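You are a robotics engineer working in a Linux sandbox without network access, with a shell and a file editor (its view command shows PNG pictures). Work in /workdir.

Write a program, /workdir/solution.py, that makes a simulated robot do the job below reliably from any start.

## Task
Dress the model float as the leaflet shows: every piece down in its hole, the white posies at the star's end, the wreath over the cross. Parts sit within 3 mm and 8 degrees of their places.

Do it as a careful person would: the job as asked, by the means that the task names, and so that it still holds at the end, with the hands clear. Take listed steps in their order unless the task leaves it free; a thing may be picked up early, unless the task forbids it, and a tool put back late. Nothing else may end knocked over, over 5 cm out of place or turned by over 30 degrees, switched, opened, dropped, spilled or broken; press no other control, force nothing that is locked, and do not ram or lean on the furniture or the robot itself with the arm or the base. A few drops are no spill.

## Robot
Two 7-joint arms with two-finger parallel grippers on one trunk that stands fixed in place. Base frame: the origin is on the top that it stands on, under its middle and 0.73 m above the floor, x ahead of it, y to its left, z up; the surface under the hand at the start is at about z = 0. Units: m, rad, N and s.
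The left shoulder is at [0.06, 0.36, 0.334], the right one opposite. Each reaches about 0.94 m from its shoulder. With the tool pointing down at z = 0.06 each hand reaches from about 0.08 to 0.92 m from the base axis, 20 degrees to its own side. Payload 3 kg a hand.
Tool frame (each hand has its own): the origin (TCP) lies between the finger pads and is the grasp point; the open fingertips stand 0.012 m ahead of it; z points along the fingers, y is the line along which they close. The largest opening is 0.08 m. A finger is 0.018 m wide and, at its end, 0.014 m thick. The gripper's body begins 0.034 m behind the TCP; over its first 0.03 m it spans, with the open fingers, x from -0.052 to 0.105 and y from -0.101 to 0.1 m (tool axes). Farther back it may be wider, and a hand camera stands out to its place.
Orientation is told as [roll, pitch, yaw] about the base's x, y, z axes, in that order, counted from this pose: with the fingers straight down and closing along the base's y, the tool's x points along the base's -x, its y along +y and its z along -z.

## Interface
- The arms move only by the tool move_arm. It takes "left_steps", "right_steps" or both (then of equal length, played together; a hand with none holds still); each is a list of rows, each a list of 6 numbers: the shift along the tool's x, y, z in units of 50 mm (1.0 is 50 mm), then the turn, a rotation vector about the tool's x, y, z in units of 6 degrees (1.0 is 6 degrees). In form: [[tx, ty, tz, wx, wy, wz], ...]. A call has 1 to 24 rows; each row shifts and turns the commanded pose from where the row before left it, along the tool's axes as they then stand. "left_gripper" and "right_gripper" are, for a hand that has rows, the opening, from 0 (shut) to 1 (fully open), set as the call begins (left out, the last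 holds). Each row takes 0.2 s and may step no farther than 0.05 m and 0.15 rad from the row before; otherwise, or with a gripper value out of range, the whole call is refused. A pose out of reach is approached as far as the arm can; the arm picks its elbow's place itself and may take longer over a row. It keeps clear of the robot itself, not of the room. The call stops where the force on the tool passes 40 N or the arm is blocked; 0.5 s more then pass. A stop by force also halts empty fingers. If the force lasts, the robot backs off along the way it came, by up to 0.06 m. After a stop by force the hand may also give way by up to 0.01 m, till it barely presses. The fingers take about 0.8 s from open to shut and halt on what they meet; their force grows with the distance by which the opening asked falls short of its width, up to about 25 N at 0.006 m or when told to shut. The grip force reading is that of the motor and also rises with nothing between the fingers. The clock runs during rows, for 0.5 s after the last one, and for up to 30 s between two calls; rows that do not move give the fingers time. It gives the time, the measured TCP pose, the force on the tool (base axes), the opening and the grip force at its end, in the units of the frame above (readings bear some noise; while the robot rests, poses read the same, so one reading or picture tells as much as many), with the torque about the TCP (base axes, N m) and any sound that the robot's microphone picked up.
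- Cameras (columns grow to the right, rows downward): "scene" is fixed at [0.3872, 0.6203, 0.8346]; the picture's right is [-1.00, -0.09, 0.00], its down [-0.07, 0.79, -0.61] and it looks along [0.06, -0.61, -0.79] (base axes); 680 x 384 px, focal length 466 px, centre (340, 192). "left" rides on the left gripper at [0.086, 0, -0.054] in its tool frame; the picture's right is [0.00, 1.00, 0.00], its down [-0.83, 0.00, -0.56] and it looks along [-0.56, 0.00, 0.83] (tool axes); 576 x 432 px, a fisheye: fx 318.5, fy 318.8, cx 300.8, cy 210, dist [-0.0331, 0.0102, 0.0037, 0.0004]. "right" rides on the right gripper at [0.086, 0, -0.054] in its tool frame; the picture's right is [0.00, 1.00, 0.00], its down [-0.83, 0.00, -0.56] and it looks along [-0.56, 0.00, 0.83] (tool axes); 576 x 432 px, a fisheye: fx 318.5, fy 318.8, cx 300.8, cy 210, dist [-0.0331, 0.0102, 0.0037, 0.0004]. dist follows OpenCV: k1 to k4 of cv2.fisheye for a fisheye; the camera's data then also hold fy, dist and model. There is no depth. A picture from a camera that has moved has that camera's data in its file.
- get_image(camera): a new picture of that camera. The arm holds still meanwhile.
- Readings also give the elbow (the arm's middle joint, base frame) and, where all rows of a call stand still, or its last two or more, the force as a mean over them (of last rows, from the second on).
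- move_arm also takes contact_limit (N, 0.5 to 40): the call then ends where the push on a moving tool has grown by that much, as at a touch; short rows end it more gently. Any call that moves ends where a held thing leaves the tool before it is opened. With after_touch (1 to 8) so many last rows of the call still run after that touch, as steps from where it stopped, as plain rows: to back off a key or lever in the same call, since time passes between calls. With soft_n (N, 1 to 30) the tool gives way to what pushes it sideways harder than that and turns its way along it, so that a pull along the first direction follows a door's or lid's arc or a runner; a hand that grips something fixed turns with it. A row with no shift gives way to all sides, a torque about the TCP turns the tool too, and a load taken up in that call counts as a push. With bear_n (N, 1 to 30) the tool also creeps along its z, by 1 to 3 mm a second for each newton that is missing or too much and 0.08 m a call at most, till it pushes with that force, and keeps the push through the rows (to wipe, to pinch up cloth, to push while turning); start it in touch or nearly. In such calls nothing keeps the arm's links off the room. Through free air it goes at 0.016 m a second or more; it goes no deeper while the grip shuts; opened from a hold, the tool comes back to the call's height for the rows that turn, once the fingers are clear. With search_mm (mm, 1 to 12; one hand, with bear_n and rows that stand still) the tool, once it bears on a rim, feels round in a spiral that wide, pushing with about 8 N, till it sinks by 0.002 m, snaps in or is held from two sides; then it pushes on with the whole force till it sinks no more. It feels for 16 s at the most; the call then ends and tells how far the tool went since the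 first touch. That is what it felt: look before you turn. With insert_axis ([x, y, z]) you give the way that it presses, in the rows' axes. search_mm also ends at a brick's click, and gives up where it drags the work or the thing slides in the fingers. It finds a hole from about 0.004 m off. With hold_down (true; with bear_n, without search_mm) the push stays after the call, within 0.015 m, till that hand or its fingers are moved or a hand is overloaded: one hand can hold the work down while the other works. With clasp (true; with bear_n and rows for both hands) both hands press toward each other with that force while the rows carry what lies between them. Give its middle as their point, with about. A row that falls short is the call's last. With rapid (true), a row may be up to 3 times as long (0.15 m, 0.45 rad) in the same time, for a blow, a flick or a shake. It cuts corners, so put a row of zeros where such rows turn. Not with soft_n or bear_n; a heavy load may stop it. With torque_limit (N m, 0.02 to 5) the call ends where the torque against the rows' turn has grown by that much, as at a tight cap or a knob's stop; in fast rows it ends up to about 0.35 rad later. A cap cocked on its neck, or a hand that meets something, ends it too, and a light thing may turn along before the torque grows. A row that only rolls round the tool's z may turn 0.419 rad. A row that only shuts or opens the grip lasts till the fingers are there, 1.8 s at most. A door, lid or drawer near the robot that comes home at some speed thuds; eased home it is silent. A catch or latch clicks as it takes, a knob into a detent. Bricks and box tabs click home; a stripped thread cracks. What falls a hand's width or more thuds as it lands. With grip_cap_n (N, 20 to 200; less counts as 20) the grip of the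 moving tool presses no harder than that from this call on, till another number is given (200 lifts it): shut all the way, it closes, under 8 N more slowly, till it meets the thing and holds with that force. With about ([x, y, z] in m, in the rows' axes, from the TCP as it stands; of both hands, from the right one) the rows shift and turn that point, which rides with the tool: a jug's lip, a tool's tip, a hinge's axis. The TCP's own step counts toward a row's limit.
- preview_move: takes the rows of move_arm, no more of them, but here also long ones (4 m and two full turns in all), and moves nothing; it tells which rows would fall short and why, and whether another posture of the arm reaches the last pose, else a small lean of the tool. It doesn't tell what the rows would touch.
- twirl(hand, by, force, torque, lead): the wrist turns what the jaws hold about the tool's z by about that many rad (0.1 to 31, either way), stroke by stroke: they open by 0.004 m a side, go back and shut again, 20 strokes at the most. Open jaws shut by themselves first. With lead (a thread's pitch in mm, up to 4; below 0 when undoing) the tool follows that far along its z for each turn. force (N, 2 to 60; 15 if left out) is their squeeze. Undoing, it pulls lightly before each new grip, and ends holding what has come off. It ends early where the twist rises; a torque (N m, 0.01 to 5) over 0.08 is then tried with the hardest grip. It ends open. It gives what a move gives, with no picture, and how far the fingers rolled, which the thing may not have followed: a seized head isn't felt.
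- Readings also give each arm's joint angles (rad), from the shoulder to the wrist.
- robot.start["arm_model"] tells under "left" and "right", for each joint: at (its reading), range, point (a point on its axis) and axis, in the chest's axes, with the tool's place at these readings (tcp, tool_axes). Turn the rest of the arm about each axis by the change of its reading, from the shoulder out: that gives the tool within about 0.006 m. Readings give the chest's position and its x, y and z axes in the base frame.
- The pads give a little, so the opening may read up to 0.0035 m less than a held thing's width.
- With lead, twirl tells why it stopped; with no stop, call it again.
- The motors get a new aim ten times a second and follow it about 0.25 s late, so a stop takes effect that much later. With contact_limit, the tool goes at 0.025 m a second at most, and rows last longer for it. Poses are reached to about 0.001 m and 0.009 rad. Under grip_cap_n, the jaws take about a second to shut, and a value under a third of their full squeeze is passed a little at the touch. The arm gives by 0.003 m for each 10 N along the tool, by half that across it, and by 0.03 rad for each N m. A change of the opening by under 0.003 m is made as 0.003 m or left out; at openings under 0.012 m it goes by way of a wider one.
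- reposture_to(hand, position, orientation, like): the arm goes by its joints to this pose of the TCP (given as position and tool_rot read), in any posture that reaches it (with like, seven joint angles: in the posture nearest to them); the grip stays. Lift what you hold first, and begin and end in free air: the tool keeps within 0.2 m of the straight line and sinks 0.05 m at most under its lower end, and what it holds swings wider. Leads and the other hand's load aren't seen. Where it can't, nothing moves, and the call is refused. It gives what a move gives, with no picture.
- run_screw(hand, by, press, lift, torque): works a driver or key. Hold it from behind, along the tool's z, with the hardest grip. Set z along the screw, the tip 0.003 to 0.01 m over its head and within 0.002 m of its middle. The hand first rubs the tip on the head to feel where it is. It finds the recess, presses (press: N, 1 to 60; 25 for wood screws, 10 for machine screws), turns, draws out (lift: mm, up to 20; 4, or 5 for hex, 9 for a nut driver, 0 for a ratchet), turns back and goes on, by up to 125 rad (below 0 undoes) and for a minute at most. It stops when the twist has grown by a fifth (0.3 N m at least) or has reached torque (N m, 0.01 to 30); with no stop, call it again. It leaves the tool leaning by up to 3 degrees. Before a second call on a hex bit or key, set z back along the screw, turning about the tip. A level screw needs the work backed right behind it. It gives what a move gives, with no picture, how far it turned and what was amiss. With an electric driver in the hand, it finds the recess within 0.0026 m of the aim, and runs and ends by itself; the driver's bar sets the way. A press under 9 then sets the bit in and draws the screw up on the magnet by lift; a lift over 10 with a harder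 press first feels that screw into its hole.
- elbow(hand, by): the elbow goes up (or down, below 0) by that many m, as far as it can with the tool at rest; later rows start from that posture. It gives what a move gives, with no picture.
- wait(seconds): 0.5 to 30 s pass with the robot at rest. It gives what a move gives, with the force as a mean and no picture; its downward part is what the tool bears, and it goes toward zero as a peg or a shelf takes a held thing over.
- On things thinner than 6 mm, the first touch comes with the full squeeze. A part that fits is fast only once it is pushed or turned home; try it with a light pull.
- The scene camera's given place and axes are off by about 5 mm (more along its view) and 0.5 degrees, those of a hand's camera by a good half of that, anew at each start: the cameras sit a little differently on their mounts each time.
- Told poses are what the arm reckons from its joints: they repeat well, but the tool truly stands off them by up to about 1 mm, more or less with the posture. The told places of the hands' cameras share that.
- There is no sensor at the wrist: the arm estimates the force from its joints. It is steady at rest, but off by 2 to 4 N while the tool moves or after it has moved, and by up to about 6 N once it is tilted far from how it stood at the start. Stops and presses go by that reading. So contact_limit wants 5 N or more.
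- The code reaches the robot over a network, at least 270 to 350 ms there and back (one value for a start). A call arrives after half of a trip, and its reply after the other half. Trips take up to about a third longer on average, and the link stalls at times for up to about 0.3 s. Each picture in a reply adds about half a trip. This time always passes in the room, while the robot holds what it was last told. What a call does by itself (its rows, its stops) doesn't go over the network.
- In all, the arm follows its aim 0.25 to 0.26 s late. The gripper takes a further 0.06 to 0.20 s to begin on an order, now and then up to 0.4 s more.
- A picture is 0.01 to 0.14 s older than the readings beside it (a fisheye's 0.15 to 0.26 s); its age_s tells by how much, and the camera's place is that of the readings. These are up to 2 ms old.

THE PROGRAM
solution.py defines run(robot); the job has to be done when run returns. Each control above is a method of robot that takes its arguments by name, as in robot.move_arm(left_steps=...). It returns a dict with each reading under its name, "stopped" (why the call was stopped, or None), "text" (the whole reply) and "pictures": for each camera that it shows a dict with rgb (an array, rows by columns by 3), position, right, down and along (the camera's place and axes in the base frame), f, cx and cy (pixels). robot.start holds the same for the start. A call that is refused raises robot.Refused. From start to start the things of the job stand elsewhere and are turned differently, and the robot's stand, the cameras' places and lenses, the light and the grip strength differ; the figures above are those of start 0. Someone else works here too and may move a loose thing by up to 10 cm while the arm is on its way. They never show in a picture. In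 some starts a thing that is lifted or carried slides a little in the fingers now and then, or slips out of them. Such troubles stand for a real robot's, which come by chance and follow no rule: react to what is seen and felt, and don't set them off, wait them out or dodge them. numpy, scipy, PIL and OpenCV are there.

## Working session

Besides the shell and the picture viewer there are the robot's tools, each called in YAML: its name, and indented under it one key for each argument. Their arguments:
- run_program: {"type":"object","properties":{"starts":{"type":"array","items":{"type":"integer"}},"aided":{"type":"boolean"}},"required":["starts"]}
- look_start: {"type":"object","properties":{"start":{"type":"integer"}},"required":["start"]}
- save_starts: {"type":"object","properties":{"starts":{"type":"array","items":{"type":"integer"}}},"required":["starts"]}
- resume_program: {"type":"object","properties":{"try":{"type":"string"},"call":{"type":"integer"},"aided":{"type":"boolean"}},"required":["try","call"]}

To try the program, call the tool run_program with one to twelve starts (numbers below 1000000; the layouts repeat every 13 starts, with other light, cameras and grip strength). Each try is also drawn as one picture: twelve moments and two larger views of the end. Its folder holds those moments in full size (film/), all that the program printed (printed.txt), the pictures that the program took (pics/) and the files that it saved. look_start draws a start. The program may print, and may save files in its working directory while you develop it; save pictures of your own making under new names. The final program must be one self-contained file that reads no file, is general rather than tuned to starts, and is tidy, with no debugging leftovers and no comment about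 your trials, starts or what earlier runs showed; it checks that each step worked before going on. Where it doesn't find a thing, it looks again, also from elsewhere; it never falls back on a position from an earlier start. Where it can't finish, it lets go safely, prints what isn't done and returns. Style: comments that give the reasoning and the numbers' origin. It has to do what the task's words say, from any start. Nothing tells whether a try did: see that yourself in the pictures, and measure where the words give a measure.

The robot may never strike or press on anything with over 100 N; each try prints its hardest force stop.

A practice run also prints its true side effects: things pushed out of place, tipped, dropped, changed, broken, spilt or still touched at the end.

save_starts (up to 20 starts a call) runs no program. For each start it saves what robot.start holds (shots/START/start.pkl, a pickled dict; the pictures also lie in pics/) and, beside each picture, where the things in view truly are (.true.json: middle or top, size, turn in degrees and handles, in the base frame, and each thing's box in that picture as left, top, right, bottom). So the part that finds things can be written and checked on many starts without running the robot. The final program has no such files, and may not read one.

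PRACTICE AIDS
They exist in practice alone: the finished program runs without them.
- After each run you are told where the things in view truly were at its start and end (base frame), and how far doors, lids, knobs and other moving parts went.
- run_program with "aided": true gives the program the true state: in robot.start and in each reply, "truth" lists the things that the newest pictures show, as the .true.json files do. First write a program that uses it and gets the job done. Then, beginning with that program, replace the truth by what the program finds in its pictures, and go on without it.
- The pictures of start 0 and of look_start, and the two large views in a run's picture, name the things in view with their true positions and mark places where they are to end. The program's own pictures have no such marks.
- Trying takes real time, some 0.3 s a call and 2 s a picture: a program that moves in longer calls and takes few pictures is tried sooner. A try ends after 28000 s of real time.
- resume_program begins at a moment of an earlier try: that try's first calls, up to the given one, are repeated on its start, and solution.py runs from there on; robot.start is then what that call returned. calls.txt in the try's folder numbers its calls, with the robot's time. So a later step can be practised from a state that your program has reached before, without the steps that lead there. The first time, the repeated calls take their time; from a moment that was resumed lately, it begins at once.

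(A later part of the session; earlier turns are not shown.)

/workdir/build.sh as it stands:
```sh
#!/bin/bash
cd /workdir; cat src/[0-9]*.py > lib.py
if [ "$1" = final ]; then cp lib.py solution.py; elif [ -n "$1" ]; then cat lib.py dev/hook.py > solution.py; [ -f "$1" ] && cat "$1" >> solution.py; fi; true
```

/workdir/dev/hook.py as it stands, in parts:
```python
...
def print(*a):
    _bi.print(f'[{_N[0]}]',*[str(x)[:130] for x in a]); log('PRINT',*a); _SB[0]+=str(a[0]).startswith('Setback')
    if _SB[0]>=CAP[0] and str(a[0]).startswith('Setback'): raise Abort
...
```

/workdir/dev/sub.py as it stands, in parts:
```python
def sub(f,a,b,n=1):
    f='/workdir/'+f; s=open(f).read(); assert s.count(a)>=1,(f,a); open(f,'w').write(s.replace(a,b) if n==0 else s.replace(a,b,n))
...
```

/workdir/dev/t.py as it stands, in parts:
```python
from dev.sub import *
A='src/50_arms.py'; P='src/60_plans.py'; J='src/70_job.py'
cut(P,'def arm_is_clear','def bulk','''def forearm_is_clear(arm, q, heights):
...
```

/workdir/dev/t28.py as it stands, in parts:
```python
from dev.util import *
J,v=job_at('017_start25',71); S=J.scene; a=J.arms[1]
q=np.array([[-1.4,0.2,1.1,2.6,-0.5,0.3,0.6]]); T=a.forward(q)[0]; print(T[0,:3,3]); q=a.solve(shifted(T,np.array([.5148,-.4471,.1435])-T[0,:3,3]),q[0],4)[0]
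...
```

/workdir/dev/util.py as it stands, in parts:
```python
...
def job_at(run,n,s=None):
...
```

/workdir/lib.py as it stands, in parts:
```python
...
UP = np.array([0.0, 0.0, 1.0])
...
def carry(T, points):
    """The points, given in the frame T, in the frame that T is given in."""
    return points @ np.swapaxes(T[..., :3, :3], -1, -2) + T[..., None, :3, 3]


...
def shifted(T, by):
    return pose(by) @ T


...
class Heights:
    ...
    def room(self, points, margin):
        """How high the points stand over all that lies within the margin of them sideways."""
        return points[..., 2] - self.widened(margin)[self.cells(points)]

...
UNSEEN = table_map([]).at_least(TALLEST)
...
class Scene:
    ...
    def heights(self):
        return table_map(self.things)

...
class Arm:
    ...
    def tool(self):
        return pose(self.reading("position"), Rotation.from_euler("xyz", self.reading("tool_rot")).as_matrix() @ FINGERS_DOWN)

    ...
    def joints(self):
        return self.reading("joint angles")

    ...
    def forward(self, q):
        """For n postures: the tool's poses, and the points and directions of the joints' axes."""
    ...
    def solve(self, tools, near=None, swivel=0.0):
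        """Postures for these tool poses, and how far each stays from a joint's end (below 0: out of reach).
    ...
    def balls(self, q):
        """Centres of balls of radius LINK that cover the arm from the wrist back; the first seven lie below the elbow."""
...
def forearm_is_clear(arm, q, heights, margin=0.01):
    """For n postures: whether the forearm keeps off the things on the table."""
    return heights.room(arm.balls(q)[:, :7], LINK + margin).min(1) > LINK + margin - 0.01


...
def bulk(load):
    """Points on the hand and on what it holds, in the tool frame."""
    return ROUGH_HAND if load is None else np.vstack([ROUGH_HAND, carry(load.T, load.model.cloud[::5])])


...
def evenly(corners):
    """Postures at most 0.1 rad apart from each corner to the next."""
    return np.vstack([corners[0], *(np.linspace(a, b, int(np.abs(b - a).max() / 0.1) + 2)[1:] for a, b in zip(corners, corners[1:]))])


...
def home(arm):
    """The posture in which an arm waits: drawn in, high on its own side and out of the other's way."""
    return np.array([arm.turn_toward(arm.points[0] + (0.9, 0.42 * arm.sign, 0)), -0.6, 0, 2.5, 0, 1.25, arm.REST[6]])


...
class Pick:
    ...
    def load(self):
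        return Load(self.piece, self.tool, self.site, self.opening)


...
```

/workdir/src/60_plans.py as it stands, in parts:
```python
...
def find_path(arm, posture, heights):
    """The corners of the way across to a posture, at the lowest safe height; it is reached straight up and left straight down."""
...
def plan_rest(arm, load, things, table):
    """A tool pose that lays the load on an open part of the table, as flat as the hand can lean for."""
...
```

```bash
cd /workdir && cat src/45_clearance.py dev/hook.py dev/util.py dev/f3.py
```

```text
# ---------------------------------------------------------------- keeping clear

class Heights:
    """The height of everything over a square of the table.

    A hand that is clear of it can come straight down, and go straight up again.
    """

    def __init__(self, things, middle, half, cell):
        self.corner, self.cell, self.grown = np.asarray(middle[:2]) - half, cell, {}
        self.map = np.zeros((int(2 * half / cell),) * 2, np.float32)
        for thing in things:
            corners = (carry(thing.T, thing.model.corners)[:, :2] - self.corner) / cell
            low, high = (np.clip(v, 0, len(self.map)).astype(int) for v in (corners.min(0), corners.max(0) + 2))
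            cells = np.mgrid[low[0]:high[0], low[1]:high[1]].reshape(2, -1).T
            for part in np.array_split(cells, 1 + len(cells) * len(thing.model.planes) // 1000000):
                at = tuple(part.T)
                self.map[at] = np.maximum(self.map[at], thing.model.tops(thing.T, self.corner + part * cell))

    def widened(self, margin):
        """The map with everything grown sideways by the margin, or shrunk if that is below 0."""
        reach = int(round(margin / self.cell))
        if reach not in self.grown:
            x, y = np.mgrid[-abs(reach):abs(reach) + 1, -abs(reach):abs(reach) + 1]
            disc = (np.hypot(x, y) <= abs(reach) + 0.3).astype(np.uint8)
            self.grown[reach] = (cv2.dilate if reach > 0 else cv2.erode)(self.map, disc)
        return self.grown[reach]

    def at_least(self, heights):
        higher = copy.copy(self)
        higher.map, higher.grown = np.maximum(self.map, heights), {}
        return higher

    def along(self, way):
        """The map of the highest thing that is passed on this way from each place."""
        x, y = np.round(way[:2] / self.cell).astype(int).tolist()
        reach = max(abs(x), abs(y))
        line = cv2.line(np.zeros((2 * reach + 1,) * 2, np.uint8), (reach, reach), (reach + y, reach + x), 1)
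        return self.at_least(cv2.dilate(self.map, line))

    def cells(self, points):
        cells = np.clip((points[..., :2] - self.corner) / self.cell + 0.5, 0, len(self.map) - 1).astype(np.int32)
        return cells[..., 0], cells[..., 1]

    def room(self, points, margin):
        """How high the points stand over all that lies within the margin of them sideways."""
        return points[..., 2] - self.widened(margin)[self.cells(points)]

    def apart(self, points, height):
        """How far the points lie, sideways, from all that reaches this height."""
        return cv2.distanceTransform((self.map < height).astype(np.uint8), cv2.DIST_L2, 5)[self.cells(points)] * self.cell


def table_map(things):
    """A coarse map of all that the arms can reach. The robot itself keeps off its stand."""
    return Heights([thing for thing in things if thing.kind != "stand"], (0.3, 0), 0.8, 5 * MM)


def spot_map(things, middle):
    """A fine map, wide enough for a leaning hand."""
    return Heights([KEEP_OUT, *things], middle, 0.24, MM)


def spread_over(solid, spacing):
    """Points on a convex solid's edges and faces, about `spacing` mm apart."""
    hull, points = ConvexHull(solid[1]), []
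    for a, b, c in hull.points[hull.simplices]:
        n = int(max(np.linalg.norm(b - a), np.linalg.norm(c - a), np.linalg.norm(c - b)) / spacing * 2) + 1
        i, j = np.triu_indices(n + 1)
        points.append(a + np.outer(i, b - a) / n + np.outer(n - j, c - a) / n)
    points = np.vstack(points)
    points = points[np.argsort(-np.linalg.norm(points - hull.points.mean(0), axis=1))]
    return points[np.unique(np.floor(points / spacing + 0.5), axis=0, return_index=True)[1]] * MM


# Points on the hand: close together near the fingertips, wider apart farther back.
FINGER = np.vstack([spread_over(solid, 3) for solid in gripper_solids(0)[3:6]])
BODY = np.vstack([spread_over(solid, spacing) for solid, spacing in zip(gripper_solids(0)[6:], (6, 5, 6, 5, 16, 25))])
BODY = BODY[(BODY[:, 2] > -70 * MM) | (np.arange(len(BODY)) % 3 == 0)]
ROUGH_HAND = np.vstack([spread_over(solid, 22) for solid in gripper_solids(OPEN)])
OPEN_HAND = Model(gripper_solids(OPEN), spacing=None)
# The robot's own guard lets no hand into this space round its stand, as preview_move tells.
KEEP_OUT = Thing("guard", Model(STAND_SOLIDS + [lathe("robot", [(0, r), (top, r)], (60, y), 24)
                                                for y in (-360, 360) for r, top in ((104, 153), (68, 390))], spacing=None), np.eye(4))
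KEEP_OUT_MAP = table_map([KEEP_OUT])
TALLEST = 0.27  # the leaflet and the cross on the float are 0.263 m high
UNSEEN = table_map([]).at_least(TALLEST)
MARGINS = np.array([1, 2, 3, 4.5, 6, 9]) * MM


def fingers(opening, every=1):
    """Points on both fingers, for one opening or for each of several."""
    side = FINGER[::every] + np.multiply.outer(opening, (0, 0.5, 0))[..., None, :]
    return np.concatenate([side, side * (1, -1, 1)], -2)


def clearance(heights, tools, openings):
    """For each tool pose, the widest of MARGINS that the hand keeps from everything, or 0.

    Fingertips may come within a millimetre of what is under them: heights are the best known sizes.
    """
    kept, openings = np.zeros(len(tools)), np.broadcast_to(openings, len(tools))
    alive = np.flatnonzero(heights.room(carry(tools, BODY[::9]), MARGINS[0]).min(1) > 0)
    for part in np.array_split(alive, 1 + len(alive) // 100):
        body, tips = (carry(tools[part], points).astype(np.float32) for points in (BODY, fingers(openings[part])))
        for margin in MARGINS:
            clear = heights.room(body, margin).min(1) > min(margin, 6 * MM)
            clear &= heights.room(tips, margin).min(1) > MM
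            part, body, tips = part[clear], body[clear], tips[clear]
            kept[part] = margin
    return kept


def leaning(numbers):
    """The hand's axes from the first three numbers of each row: its lean about x and y, and its heading."""
    return rot(numbers[:, :3] * (1, 1, 0)) @ rot(numbers[:, :3] * UP) @ FINGERS_DOWN


def best_of(merit_of, low, high, count=40):
    """Rows of numbers within the bounds, and their merits: the best of many random ones, each bettered in ever smaller steps."""
    low, high = np.array(low), np.array(high)
    rows = RANDOM.uniform(low, high, (2400, len(low)))
    rows = rows[np.argsort(-np.concatenate([merit_of(part) for part in np.array_split(rows, 6)]))[:count]]
    for spread in 0.09 * 0.78 ** np.arange(10):
        change = RANDOM.normal(size=(10, *rows.shape)) * spread * np.minimum(high - low, 2)
        change[0] = 0
        tries = np.clip(rows + change, low, high)
        merits = merit_of(tries.reshape(-1, len(low))).reshape(10, -1)
        rows = tries[merits.argmax(0), np.arange(count)]
    return rows, merits.max(0)

# ---- dev hook
import pickle as _pk, time as _tm, sys as _sys, builtins as _bi, functools as _ft
np.set_printoptions(precision=2,suppress=True,linewidth=220)
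_log=open('log.txt','w',buffering=1)
def log(*a): _bi.print(*a,file=_log)
def print(*a):
    _bi.print(f'[{_N[0]}]',*[str(x)[:130] for x in a]); log('PRINT',*a); _SB[0]+=str(a[0]).startswith('Setback')
    if _SB[0]>=CAP[0] and str(a[0]).startswith('Setback'): raise Abort
_order=Arm.order; _look=Arm.look; _N=[0,0]; _J=[None]; _TR=[None]
def _o(self,control,**k):
    if self.readings['t']>CAP[1]: raise Abort
    _N[0]+=1
    try: st=_order(self,control,**k)
    except Hitch as e: log(f'    [{_N[0]}] REFUSED',self.side,control,self.joints.round(1),np.round(k.get('like',0),1),str(e)[-90:]); raise
    r=self.readings
    if 'like' in k and np.abs(self.joints-k['like']).max()>.1: log('    OTHER POSTURE',self.joints.round(2),np.round(k['like'],2))
    if st and self.load and 'left the tool' in st: _N[0]+=1
    rows=k.get(self.side+'_steps',[]); opt={a.replace(self.side+'_','')[:4]:(round(b,2) if isinstance(b,float) else b) for a,b in k.items() if not a.endswith('_steps') and a not in('like','position','orientation','hand','insert_axis')}
    log(f"    [{_N[0]}] t{r['t']:.0f} {self.side[0]} {control[:4]} n{len(rows)}",*[f'{a}={b}' for a,b in opt.items()],(self.tool[:3,3]*1e3).round(1),'q',self.joints.round(1),'F',self.reading('force').round(0),'w%.1f'%(self.width*1e3),(st or '')[:110].replace('the force on the tool changed by as much as was asked','TOUCH').split(';')[0], r['text'][r['text'].find('search'):][:200] if 'search_mm' in k else '', 'SOUND '+str(r.get('sound')) if r.get('sound') else '')
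    return st
def _l(self,*a,**k):
    _N[0]+=1; _N[1]+=1; r=self.robot.get_image
    class P:
        def get_image(s,**kw):
            x=r(**kw); _N[1]>1 or log(list(x),x['stopped']); p=dict(x['pictures'][self.side]); p['reading']={a:b for a,b in {**self.readings,**x}.items() if a not in('pictures','truth','arm_model','text')}; p['truth']=_TR[0]=x.get('truth'); p['mount']=self.mount.copy(); p['white']=self.white.copy(); p['side']=self.side
            p['load']=None if self.load is None else (self.load.kind,self.load.T,self.load.gripped)
            S=_J[0].scene; p['things']=[(t.kind,t.T,t.slack is FLAT) for t in S.things] if S else []
            q=dict(p); q['rgb']=cv2.imencode('.png',np.asarray(p['rgb']))[1]; _pk.dump(q,open('v%03d.pkl'%_N[1],'wb')); return x
    keep=self.robot; self.robot=P()
    try: v=_look(self,*a,**k)
    finally: self.robot=keep
    v.name='v%03d'%_N[1]; log(f'    [{_N[0]}] look',self.side,v.name); return v
_follow=Arm.follow
def _fo(self,goals,*a,**k):
    if k.get('preview',True):
        rb=self.robot
        class P:
            Refused=rb.Refused
            def __getattr__(s,n): return getattr(rb,n)
            def preview_move(s,**kw):
                _N[0]+=1; r=rb.preview_move(**kw)
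                if 'every row is in reach' not in r['text']: log(f'    [{_N[0]}] PREVIEW',r['text'][:330])
                return r
        self.robot=P()
        try: return _follow(self,goals,*a,**k)
        finally: self.robot=rb
    return _follow(self,goals,*a,**k)
Arm.follow=_fo
_fp=find_path
def find_path(arm,q,heights):
    try: return _fp(arm,q,heights)
    except Hitch: log('    NOPATH',arm.side,arm.joints.round(1),q.round(1)); raise
class Abort(BaseException): pass
CAP=[14,3000]; _SB=[0]
Arm.order=_o; Arm.look=_l
_NAME={id(m):k for k,m in [*MODELS.items(),('float',FLOAT),('board',BOARD),('leaflet',LEAFLET)]}
_fit=Fit.__init__
def _f(self,model,T,views,*a,**k):
    _fit(self,model,T,views,*a,**k)
    f=_sys._getframe(1); who=f.f_code.co_name
    if who=='fit': who=f.f_back.f_code.co_name
    if who in('rate','<genexpr>') or self.count==0: return
    c=spot(self.T,model.centre); d=(c-spot(T,model.centre))*1e3; tr=''
    for t in _TR[0] or []:
        if _NAME[id(model)].split()[-1] in t['name'] and np.linalg.norm(c-t['centre'])<.02: tr='true-err %s'%((c-t['centre'])*1e3).round(1)
    log(f'      fit {who} {_NAME[id(model)]} n{self.count} s{self.support:.2f} w{self.weakest:.2f} d{d.round(1)} r{(turn_of(self.T[:3,:3]@T[:3,:3].T)/DEG).round(1)}',tr)
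Fit.__init__=_f
def _d(x):
    if isinstance(x,Pick): return f"<{x.piece.kind} {(x.piece.centre*1e3).round()} {x.arm.side} {x.site.role}{x.site.height*1e3:.0f} m{x.margin*1e3:.1f} tilt{angle(x.tool[:3,2],-UP)/DEG:.0f} op{x.opening*1e3:.0f} sk{angle(squareness(x.site,x.piece.T[:3,:3],x.tool[:3,:3]),x.tool[:3,1])/DEG:.0f} ptilt{angle(x.piece.T[:3,2],UP)/DEG:.0f}>"
    if isinstance(x,Push): return f"<PUSH {x.piece.kind} {(x.piece.centre*1e3).round()} {x.arm.side} by {(x.stroke*1e3).round()} z{x.tool[2,3]*1e3:.0f} op{x.opening*1e3:.0f} merit{x.merit:.1f}>"
    if isinstance(x,Arm): return x.side
    if isinstance(x,Place): return f'{x.kind}@{(x.T[:2,3]*1e3).round()}'
    if isinstance(x,np.ndarray) and x.shape==(3,): return str((x*1e3).round())
    if isinstance(x,Thing): return f'{x.kind}{(x.centre*1e3).round()}'
    return ''
def _wrap(name):
    fn=getattr(Job,name,None)
    if fn is None: return
    def w(self,*a,**k):
        _J[0]=self; t=_tm.process_time()
        if name not in('choose_pick','choose_push','find_load','run'): log('>',name,*map(_d,a))
        r=fn(self,*a,**k)
        if name=='run': import resource; print('END cpu %.0f rss %d MB t %.0f'%(_tm.process_time(),resource.getrusage(0).ru_maxrss/1024,self.arms[0].readings['t']))
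        if name=='search': S=self.scene; log('  searched: missing',{k:S.missing(k) for k in MODELS if S.missing(k)},[_d(p)+('' if p.slack is FLAT else 'FREE')+' %.2f'%p.support for p in S.loose if np.linalg.norm(p.centre-a[0])<.1])
        if name in('choose_pick','choose_push'): log('  chose',_d(r),'%.1fs'%(_tm.process_time()-t))
        if name=='find_load': L=a[0].load; log('      load',L.kind,(L.T[:3,3]*1e3).round(1),L.T[:3,2].round(3),'s%.2f'%L.support)
        if name=='tune': log('  mount',(a[0].mount[:3,3]*1e3).round(1),(turn_of(a[0].mount[:3,:3])/DEG).round(2))
        if name=='survey':
            S=self.scene; log('  scene float',(S.float.T[:2,3]*1e3).round(),round(np.arctan2(S.float.T[1,0],S.float.T[0,0])/DEG,1),'boards',len(S.boards),'seated',len(S.seated),'missing',{k:S.missing(k) for k in MODELS if S.missing(k)},'odd',[_d(p)+('' if p.slack is FLAT else 'FREE') for p in S.loose if p.T[2,2]<.99],'cpu %.0f'%(_tm.process_time()-t))
        return r
    setattr(Job,name,w)
for _n in 'run survey tune choose_pick take hand_over seat find_load lay_down push search choose_push choose_clearing inspect'.split(): _wrap(_n)
_run=run
def run(robot):
    try: _run(robot)
    except Abort: _bi.print('ABORTED at',_N[0],'t',_J[0].arms[0].readings['t'],'seated',len(_J[0].scene.seated))
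from lib import *
import pickle,glob,time,json
np.set_printoptions(precision=2,suppress=True,linewidth=200)
def load(f): return pickle.load(open(f,'rb'))
def toolpose(r,h): return pose(r[h+'_position'],Rotation.from_euler('xyz',r[h+'_tool_rot']).as_matrix()@FINGERS_DOWN)
def mkview(f,h,mount):
    p=load(f); v=View(p,mount,np.ones(3),toolpose(p['reading'],h),p['reading'][h+'_width']); v.name=f.split('/')[-1][:-4]; v.p=p; return v
def draw(view,things,S=3,crop=None,others=True):
    im=cv2.resize(view.rgb[:,:,::-1],None,fx=S,fy=S,interpolation=cv2.INTER_CUBIC)
    for t in things:
        P,N,_=outline(view,t.model,t.T,[o for o in things if o is not t] if others else [],3 if t.model.radius<.1 else 6)
        for u in view.project(carry(t.T,P)): cv2.circle(im,tuple(int(x) for x in ((u+.5)*S-.5)*16),16,(255,0,0) if t.model.radius<.1 else (255,0,255),-1,cv2.LINE_AA,4)
    if crop is not None:
        c,w,h=crop; u=((view.project(np.array(c))+.5)*S).astype(int); im=cv2.copyMakeBorder(im,h,h,w,w,0); u=np.clip(u,0,np.array(im.shape[1::-1])-[2*w,2*h]); im=im[u[1]+h//2:u[1]+h//2+h,u[0]+w//2:u[0]+w//2+w]
    return im
def sheet(ims,cols,out='pics/a.png'):
    H=max(i.shape[0] for i in ims);W=max(i.shape[1] for i in ims)
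    o=np.zeros((H*((len(ims)+cols-1)//cols),W*cols,3),np.uint8)
    for k,i in enumerate(ims): o[H*(k//cols):H*(k//cols)+i.shape[0],W*(k%cols):W*(k%cols)+i.shape[1]]=i
    cv2.imwrite(out,o)
SURV={int(d.split('start')[1]):d for d in sorted(glob.glob('runs/007_*')+glob.glob('runs/008_*'))}
def truth(s):
    T={}
    for c in ('scene','left','right'):
        for t in json.load(open(f'shots/{s}/pics/000_{c}.true.json'))['things']: T[(t['name'],tuple(t['centre']))]=t
    return list(T.values())
def yaw(T): return np.degrees(np.arctan2(T[1,0],T[0,0]))
def ortho(view,T,model,z0,z1,half,S=8):
    # picture of the plane through the axis, facing the camera
    e=spot(inv(T),view.eye); u=unit(np.cross([0,0,1],e))
    zz=np.arange(z1,z0,-1/S); xx=np.arange(-half,half,1/S)
    P=(xx[None,:,None]*u+zz[:,None,None]*UP)*MM
    px=view.project(carry(T,P.reshape(-1,3))).reshape(len(zz),len(xx),2).astype(np.float32)
    im=cv2.remap(view.rgb[:,:,::-1],px,None,cv2.INTER_CUBIC)
    pts,_,_=outline(view,model,T,[],1)
    n=np.cross(u,UP); t=(0-e@n)/((pts-e)@n); Q=(e+(pts-e)*t[:,None])/MM
    for q in Q: cv2.circle(im,(int((q@u+half)*S),int((z1-q[2])*S)),1,(255,0,0),-1)
    for z in range(int(z0)//10*10+10,int(z1),10):
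        y=int((z1-z)*S); cv2.line(im,(0,y),(12,y),(0,255,255),1); cv2.putText(im,str(z),(12,y+4),0,.4,(0,255,255),1)
    for x in range(-half//5*5,half,5): X=int((x+half)*S); cv2.line(im,(X,0),(X,10 if x%10 else 20),(0,255,255),1)
    return im
def surv(s,hands=('right','left')):
    C=load('dev/cal.pkl')[s]
    return [mkview(f,h,C[h][0]) for h in hands for f in sorted(glob.glob(f'{SURV[s]}/{h[0]}?.pkl'))],C[hands[0]][1]
def orthophoto(v,z,x0,x1,y0,y1,S):
    xs=np.arange(x1,x0,-1e-3/S); ys=np.arange(y1,y0,-1e-3/S)
    P=np.stack([*np.meshgrid(xs,ys,indexing='ij'),np.full((len(xs),len(ys)),z)],-1)
    return cv2.remap(v.rgb[:,:,::-1],v.project(P).astype(np.float32),None,cv2.INTER_CUBIC)
def plan(v,T,z,hx,hy,S=3,grid=20):
    xs=np.arange(-hx,hx,1/S); ys=np.arange(hy,-hy,-1/S)
    X,Y=np.meshgrid(xs,ys); P=np.stack([X,Y,np.full(X.shape,z)],-1)*MM
    im=cv2.remap(v.rgb[:,:,::-1],v.project(carry(T,P.reshape(-1,3))).reshape(*X.shape,2).astype(np.float32),None,cv2.INTER_CUBIC)
    for x in range(-(hx//grid)*grid,hx,grid):
        cv2.putText(im,str(x),(int((x+hx)*S)-8,12),0,.35,(0,255,255))
        for y in range(-(hy//grid)*grid,hy,grid): cv2.circle(im,(int((x+hx)*S),int((hy-y)*S)),1,(255,255,0),-1)
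    for y in range(-(hy//grid)*grid,hy,grid): cv2.putText(im,str(y),(0,int((hy-y)*S)+4),0,.35,(0,255,255))
    return im
def rv(run,n):
    p=load(f'runs/{run}/v%03d.pkl'%n); p['rgb']=cv2.imdecode(p['rgb'],1); h=p['side']
    o='left' if h=='right' else 'right'; v=View(p,p['mount'],p.get('white',np.ones(3)),toolpose(p['reading'],h),p['reading'][h+'_width'],[Thing('hand',Model(gripper_solids(p['reading'][o+'_width']),spacing=None),toolpose(p['reading'],o))]); v.p=p; v.name='v%03d'%n; v.side=h; return v
def label(im,t): im=np.ascontiguousarray(im); cv2.putText(im,t,(4,16),0,.55,(0,255,255),2); return im
def show(run,ns,cols=4,S=.75): sheet([label(cv2.resize(rv(run,n).rgb[:,:,::-1],None,fx=S,fy=S),str(n)) for n in ns],cols)
KIND={'gilt candlestick':'candlestick','little lantern':'lantern','brass knocker':'knocker','white posy':'white posy','pink posy':'pink posy','little taper':'taper','wooden cross':'cross','yellow wreath':'wreath'}
def tthing(t):
    if t['name']=='model float': return Thing('float',FLOAT,flat_pose(*t['centre'][:2],0,t['yaw']*DEG))
    m=MODELS[KIND[t['name']]]; A=rot(UP*t['yaw']*DEG)@rot((t['tilt']*DEG,0,0)); return Thing(KIND[t['name']],m,pose(t['centre']-A@m.centre,A))
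ALL={**MODELS,'float':FLOAT,'board':BOARD,'leaflet':LEAFLET,'stand':STAND}
def things_of(v): return [Thing(k,ALL[k],T,FLAT if f else FREE) for k,T,f in v.p['things']]
def over(run,n,S=2,nxt=True):
    v=rv(run,n); src=v
    if nxt:
        try: src=rv(run,n+1)
        except Exception: pass
    th=[t for t in things_of(src) if t.kind not in('stand',)]
    if v.p['load']: k,T,G=(src.p['load'] if src.p['load'] and src.side==v.side else v.p['load']); th.append(Thing(k,MODELS[k],v.tool@T))
    return label(draw(v,th,S),str(n))
class Rb: pass
def job_at(run,n,s=None):
    v=rv(run,n); s=int(run.split('start')[1])%13 if s is None else s
    r=Rb(); r.start=load(f'shots/{s}/start.pkl'); J=Job(r); J.arms[0].readings.update(v.p['reading'])
    S=Scene.__new__(Scene); th=things_of(v); S.arms=J.arms; g=lambda k:[t for t in th if t.kind==k]
    S.stand,S.float,S.boards,S.leaflet=g('stand')[0],g('float')[0],g('board'),(g('leaflet')+[None])[0]
    S.table=load(f'dev/scene{22 if s==9 else s}.pkl')[0]; S.loose=[]; S.seated={}
    for t in th:
        if t.kind in MODELS:
            pl=[p for p in PLACES if p.kind==t.kind and sits_at(t.kind,t.T,S.goal(p),.003)]
            if pl: S.seated[pl[0]]=t
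            else: S.loose.append(t)
    J.scene=S
    if v.p['load']:
        k,T,G=v.p['load']; a=[a for a in J.arms if a.side==v.side][0]; a.load=Load(Thing(k,MODELS[k],a.tool@T),a.tool,SITES[k][0],SITES[k][0].opening); a.load.T=T; a.load.gripped=G
    return J,v
def desc(p): return f"{p.arm.side[0]} {p.site.role}{p.site.height*1e3:.0f} m{p.margin*1e3:.1f} tilt{np.degrees(angle(p.tool[:3,2],-UP)):.0f} pitch{np.degrees(angle(p.tool[:3,2],-p.piece.T[:3,2])):.0f}"
# rebuild scenes offline from the saved surveys: python -m dev.f3 v|q starts
from dev.util import *
import sys
def arms_of(s):
    r=Rb(); r.start=load(f'shots/{s}/start.pkl'); J=Job(r); return J
def report(s,S,verbose=True):
    TR=[t for t in truth(s) if t['name'] in KIND]; used=set(); out=[]
    for p in S.loose:
        d=[np.linalg.norm(p.centre-t['centre']) for t in TR]; k=int(np.argmin(d)); t=TR[k]
        tilt=np.degrees(angle(p.T[:3,2],UP))
        if d[k]<.02: used.add(k); e=(p.centre-t['centre'])*1e3; bad=KIND[t['name']]!=p.kind or np.abs(e).max()>3 or abs(tilt-t['tilt'])>8; x=f"{'**' if bad else ''} {KIND[t['name']]} {e.round(1)} tilt{t['tilt']}"
        else: x='(no truth)'; bad=tilt>8
        if verbose or bad or p.slack is FREE: print('  %-12s'%p.kind,(p.centre*1e3).round(),'tilt %.0f'%tilt,'FREE' if p.slack is FREE else '','%.2f'%p.support,x)
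    print(s,'missing',{k:S.missing(k) for k in MODELS if S.missing(k)},'unmatched truth',[(t['name'],t['centre']) for k,t in enumerate(TR) if k not in used],'lowest',np.sort([p.support for p in S.loose])[:3])
def build(s):
    J=arms_of(s); VV={}
    for a in J.arms:
        VV[a]=[mkview(f,a.side,a.mount) for f in sorted(glob.glob(f'{SURV[s]}/{a.side[0]}[0-5].pkl'))]
        a.white[:]=table_colour(VV[a])
        for v in VV[a]: v.white=a.white
    V=[v for a in J.arms for v in VV[a]]; S=Scene(V,J.arms)
    for a in J.arms[::-1]: calibrate(S.float,VV[a],a.mount)
    S.take_stock(V,None); return S,V
def save(s,S):
    pickle.dump((S.table,[(t.kind,t.T,t.slack is FLAT) for t in S.things]),open(f'dev/scene{s}.pkl','wb'))
def job_of(s):
    J=arms_of(s); table,th=load(f'dev/scene{s}.pkl'); th=[Thing(k,ALL[k],T,FLAT if f else FREE) for k,T,f in th]
    S=Scene.__new__(Scene); S.arms=J.arms; g=lambda k:[t for t in th if t.kind==k]
    S.stand,S.float,S.boards,S.leaflet=g('stand')[0],g('float')[0],g('board'),(g('leaflet')+[None])[0]
    S.table=table; S.loose=[t for t in th if t.kind in MODELS]; S.seated={}; J.scene=S
    for a in J.arms:
        put(a,a.forward(home(a)[None])[0][0],home(a))
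    return J
def put(a,T,q):
    a.readings[a.side+'_position']=T[:3,3]; a.readings[a.side+'_tool_rot']=Rotation.from_matrix(T[:3,:3]@FINGERS_DOWN).as_euler('xyz'); a.readings[a.side+'_joint angles']=q
STARTS=[0,1,2,3,4,5,6,7,8,22,10,11,12]
if __name__=='__main__':
  for s in list(map(int,sys.argv[2:])) or STARTS:
    t0=time.process_time(); S,V=build(s); print('t %.1f'%(time.process_time()-t0),end=' '); report(s,S,sys.argv[1]=='v'); save(s,S)
```

```bash
cd /workdir && export OMP_NUM_THREADS=1 OPENBLAS_NUM_THREADS=1 && cat > dev/t1.py <<'E'
from dev.util import *
from dev.f3 import put
J,v=job_at('017_start25',71)
L,R=J.arms
q=np.array([-1.4,.2,1.1,2.6,-.5,.3,.6]); put(R,R.forward(q[None])[0][0],q); put(L,L.forward(home(L)[None])[0][0],home(L))
print(R.tool[:3,3],R.tool[:3,2],R.range.T, R.load and R.load.kind)
arm=R; posture=home(R); heights=UNSEEN
ends, points, other = np.array([arm.joints, posture]), bulk(arm.load), arm.other.joints[None]
tools = np.array([arm.tool, arm.forward(ends)[0][1]])
levels = tools[:, 2, 3].min() + np.array([0, 0.03, 0.06, 0.1, 0.14, 0.18, 0.23, 0.28, 0.34])
(ups, spare_up), (downs, spare_down) = (arm.solve(shifted(T, np.outer(np.maximum(levels - T[2, 3], 0), UP)), q) for T, q in zip(tools, ends))
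print(levels,spare_up,spare_down); print(ups)
for k in range(9):
    qq=evenly([ups[k],downs[k]]); print(k,heights.room(carry(arm.forward(qq)[0],points),.025).min(), forearm_is_clear(arm,qq,heights).all(), heights.room(arm.balls(qq)[:,:7],.068).min())
E
python -m dev.t1
```

```text
[ 0.52 -0.46  0.14] [ 0.18 -0.02 -0.98] [[-2.86 -1.73 -2.86  0.1  -2.86 -0.58 -3.65]
 [ 2.86  1.73  2.86  3.04  2.86  3.12  2.08]] candlestick
[0.14 0.17 0.2  0.24 0.28 0.32 0.37 0.42 0.48] [0.44 0.42 0.44 0.48 0.52 0.5  0.48 0.47 0.47] [0.54 0.54 0.54 0.54 0.54 0.54 0.54 0.62 0.78]
[[-1.4   0.2   1.1   2.6  -0.5   0.3   0.6 ]
 [-1.86  0.1   1.61  2.61 -0.22  0.35  0.39]
 [-2.21  0.21  1.94  2.59 -0.38  0.47  0.51]
 [-2.3   0.35  2.05  2.56 -0.51  0.62  0.61]
 [-2.34  0.45  2.14  2.51 -0.55  0.77  0.64]
 [-2.36  0.53  2.2   2.45 -0.55  0.89  0.65]
 [-2.38  0.58  2.28  2.37 -0.52  1.03  0.64]
 [-2.39  0.6   2.34  2.27 -0.49  1.16  0.63]
 [-2.38  0.6   2.39  2.13 -0.45  1.3   0.6 ]]
0 -0.14367295769681127 False 0.05756099010809168
1 -0.1216254123339301 True 0.0862736197744845
2 -0.1310338715431484 True 0.09057384306522448
3 -0.13269895942333995 True 0.0969629475732604
4 -0.12925966285414112 True 0.09776138511873833
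5 -0.12163218661784764 True 0.10090016063104656
6 -0.10684520773115139 True 0.11099076387135293
7 -0.0764882853840726 True 0.13998998942633822
8 -0.023512496904255498 True 0.19308101226050445
```

```bash
cd /workdir && export OMP_NUM_THREADS=1 OPENBLAS_NUM_THREADS=1 && cat dev/sub.py && python - <<'E'
from dev.sub import *
f='src/60_plans.py'
sub(f,'''    (ups, spare_up), (downs, spare_down) = (arm.solve(shifted(T, np.outer(np.maximum(levels - T[2, 3], 0), UP)), q)
                                            for T, q in zip(tools, ends))
    straight = [[ups[k], downs[k]] for k in np.flatnonzero((spare_up > 0) & (spare_down > 0))]
    # If the even way is barred, one that swings out through the arm's home may be free.
    bent = [[up, np.r_[home(arm)[:6], (up[6] + down[6]) / 2], down] for up, down in straight]
    best, best_gap = None, -np.inf
    for corners in straight + bent:
''','''
    def lifted(T, q):
        return arm.solve(shifted(T, np.outer(np.maximum(levels - T[..., 2, 3], 0), UP)), q)

    (ups, spare_up), (downs, spare_down) = lifted(tools[0], ends[0]), lifted(tools[1], ends[1])
    middles, spare_middle = lifted(arm.forward((ups + downs) / 2)[0], (ups + downs) / 2)
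    fair = np.flatnonzero((spare_up > 0) & (spare_down > 0))
    # If the even way is barred, one that swings out through the arm's home may be free, or one whose sag is lifted.
    ways = [[ups[k], downs[k]] for k in fair]
    ways += [[ups[k], np.r_[home(arm)[:6], (ups[k, 6] + downs[k, 6]) / 2], downs[k]] for k in fair]
    ways += [[ups[k], middles[k], downs[k]] for k in fair if spare_middle[k] > 0]
    best, best_gap = None, -np.inf
    for corners in ways:
''')
sub(f,"[0, 0.03, 0.06, 0.1, 0.14, 0.18, 0.23, 0.28, 0.34])","[0, 0.03, 0.06, 0.1, 0.14, 0.18, 0.23, 0.28, 0.34, 0.42])")
E
./build.sh; cat > dev/t1.py <<'E'
from dev.util import *
from dev.f3 import put
J,v=job_at('017_start25',71)
L,R=J.arms
q=np.array([-1.4,.2,1.1,2.6,-.5,.3,.6]); put(R,R.forward(q[None])[0][0],q); put(L,L.forward(home(L)[None])[0][0],home(L))
t=time.time(); c=find_path(R,home(R),UNSEEN); print(np.array(c),time.time()-t)
T=plan_rest(R,R.load,J.scene.things,J.scene.table); print(T[:3,3])
E
python -m dev.t1; cat dev/sim.py
```

```text
def sub(f,a,b,n=1):
    f='/workdir/'+f; s=open(f).read(); assert s.count(a)>=1,(f,a); open(f,'w').write(s.replace(a,b) if n==0 else s.replace(a,b,n))
def cut(f,a,b,new=''):
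    f='/workdir/'+f; s=open(f).read(); i=s.index(a); j=s.index(b,i) if b else len(s); open(f,'w').write(s[:i]+new+s[j:])
[[-2.36  0.54  2.43  1.9  -0.39  1.49  0.57]
 [-0.44 -0.54 -0.    2.01  0.    1.69 -0.78]] 0.02875351905822754
[ 0.51 -0.44  0.02]
# kinematic fake robot on the saved scenes: python -m dev.sim starts
from dev.f3 import *
import lib
class Fake:
    class Refused(Exception): pass
    def __init__(s,J): s.J=J; s.A={a.side:a for a in J.arms}; s.t=0; s.n=0; s.gap=9; s.next=0; s.room=9; s.rep=0
    def roll(s,k):
        side='left' if 'left_steps' in k else 'right'; a=s.A[side]; T=a.tool; q=a.joints; Q=[]; ok=True
        rows=k[side+'_steps']; assert 1<=len(rows)<=24
        for r in rows:
            r=np.array(r); assert np.linalg.norm(r[:3])<=1.0001 and np.linalg.norm(r[3:])*6*DEG<=.15
            T=T@pose(r[:3]*.05,rot(r[3:]*6*DEG)); q,sp=a.solve(T[None],q); q=q[0]; Q.append(q); ok&=sp[0]>=0
        return a,T,np.array(Q),ok
    def preview_move(s,**k): s.t+=.35; return {'text':'ok' if s.roll(k)[3] else 'short by'}
    def done(s,a,T,Q):
        g=gap_between(a,Q,a.other.joints[None]).min()
        if not s.handing and g<.01: print('   GAP %.3f'%g,a.side,(T[:3,3]*1e3).round())
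        put(a,T,Q[-1]); s.n+=1; return {'stopped':None,'t':s.t}
    handing=False
    def move_arm(s,**k):
        a,T,Q,ok=s.roll(k); s.t+=.85+.2*len(Q)*(2 if 'contact_limit' in k else 1)
        if not ok: print('   SHORT')
        g=k.get(a.side+'_gripper')
        if g is not None: a.readings[a.side+'_width']=g*OPEN if g>0 else s.next
        return s.done(a,T,Q)
    def reposture_to(s,hand,position,like,orientation):
        a=s.A[hand]; T=pose(position,Rotation.from_euler('xyz',orientation).as_matrix()@FINGERS_DOWN); s.t+=1+1.55*np.abs(a.joints-like).max(); s.rep+=1
        return s.done(a,T,np.linspace(a.joints,like,20))
class V:
    def __init__(s): s.robot_parts=[]
class F:
    def __init__(s,model,T,views,slack,frame=None,others=(),spreads=()):
        s.T=T; s.support=s.weakest=.8; s.count=100
        if slack is FIRM: s.T=frame@pose(RANDOM.normal(size=3)*(.7*MM,.4*MM,0))@inv(frame)@T
        elif model.radius<.1 and slack is not SETTLED: s.T=shifted(T,RANDOM.normal(size=3)*(.3*MM,.3*MM,0))
lib.Fit=F
def look(a): a.robot.t+=1.2; return V()
Arm.look=look
def survey(J):
    for arm in J.arms:
        for x,y,h,l in SWEEP[arm.side]:
            try: J.look_at(arm,(x,y,0),h*DEG,l,.39,UNSEEN)
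            except Hitch as e: print('   survey',e)
    for arm in J.arms[::-1]:
        if not arm.calibrated: J.tune(arm,[])
    J.sure=True
Job.survey=survey; lib.calibrate=lambda *a:None; lib.Backdrop=lambda *a:None
def find_pieces(S,b,guesses=()):
    for p in guesses:
        P=p.T; R=min(p.model.rests[1:],key=lambda R:abs(R[2,2]-P[2,2])); R=flat_pose(0,0,0,np.arctan2(P[1,2],P[0,2])-np.arctan2(R[1,2],R[0,2]))@R
        c=p.centre*(1,1,0); S.loose.append(Thing(p.kind,p.model,shifted(R,c+UP*S.level(c)))); print('   LAID/PUSHED',p.kind,(c*1e3).round(),'tilt %.0f'%(angle(R[:3,2],UP)/DEG))
Scene.find_pieces=find_pieces
_c=Job.close_on
def c(J,arm,piece,site,op): arm.robot.next=site.width; _c(J,arm,piece,site,op); arm.robot.next=0
Job.close_on=c
_h=Job.hand_over
def h(J,g,*a): g.robot.handing=True; print('   handover',g.load.kind,g.side); _h(J,g,*a); g.robot.handing=False
Job.hand_over=h
def simulate(s,edit=None):
    J=job_of(s); R=Fake(J); t0=time.process_time()
    if edit: edit(J.scene)
    for k in MODELS:
        if J.scene.missing(k): print(s,'missing',k)
    for a in J.arms: a.robot=R; a.readings.update({k:v for k,v in load(f'shots/{s}/start.pkl').items() if k.startswith(a.side)})
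    print('start',s); J.run(); print(s,'robot t %.0f calls %d repostures %d cpu %.0f'%(R.t,R.n,R.rep,time.process_time()-t0),flush=True)
if __name__=='__main__':
    for s in list(map(int,sys.argv[1:])) or STARTS: simulate(s)
```

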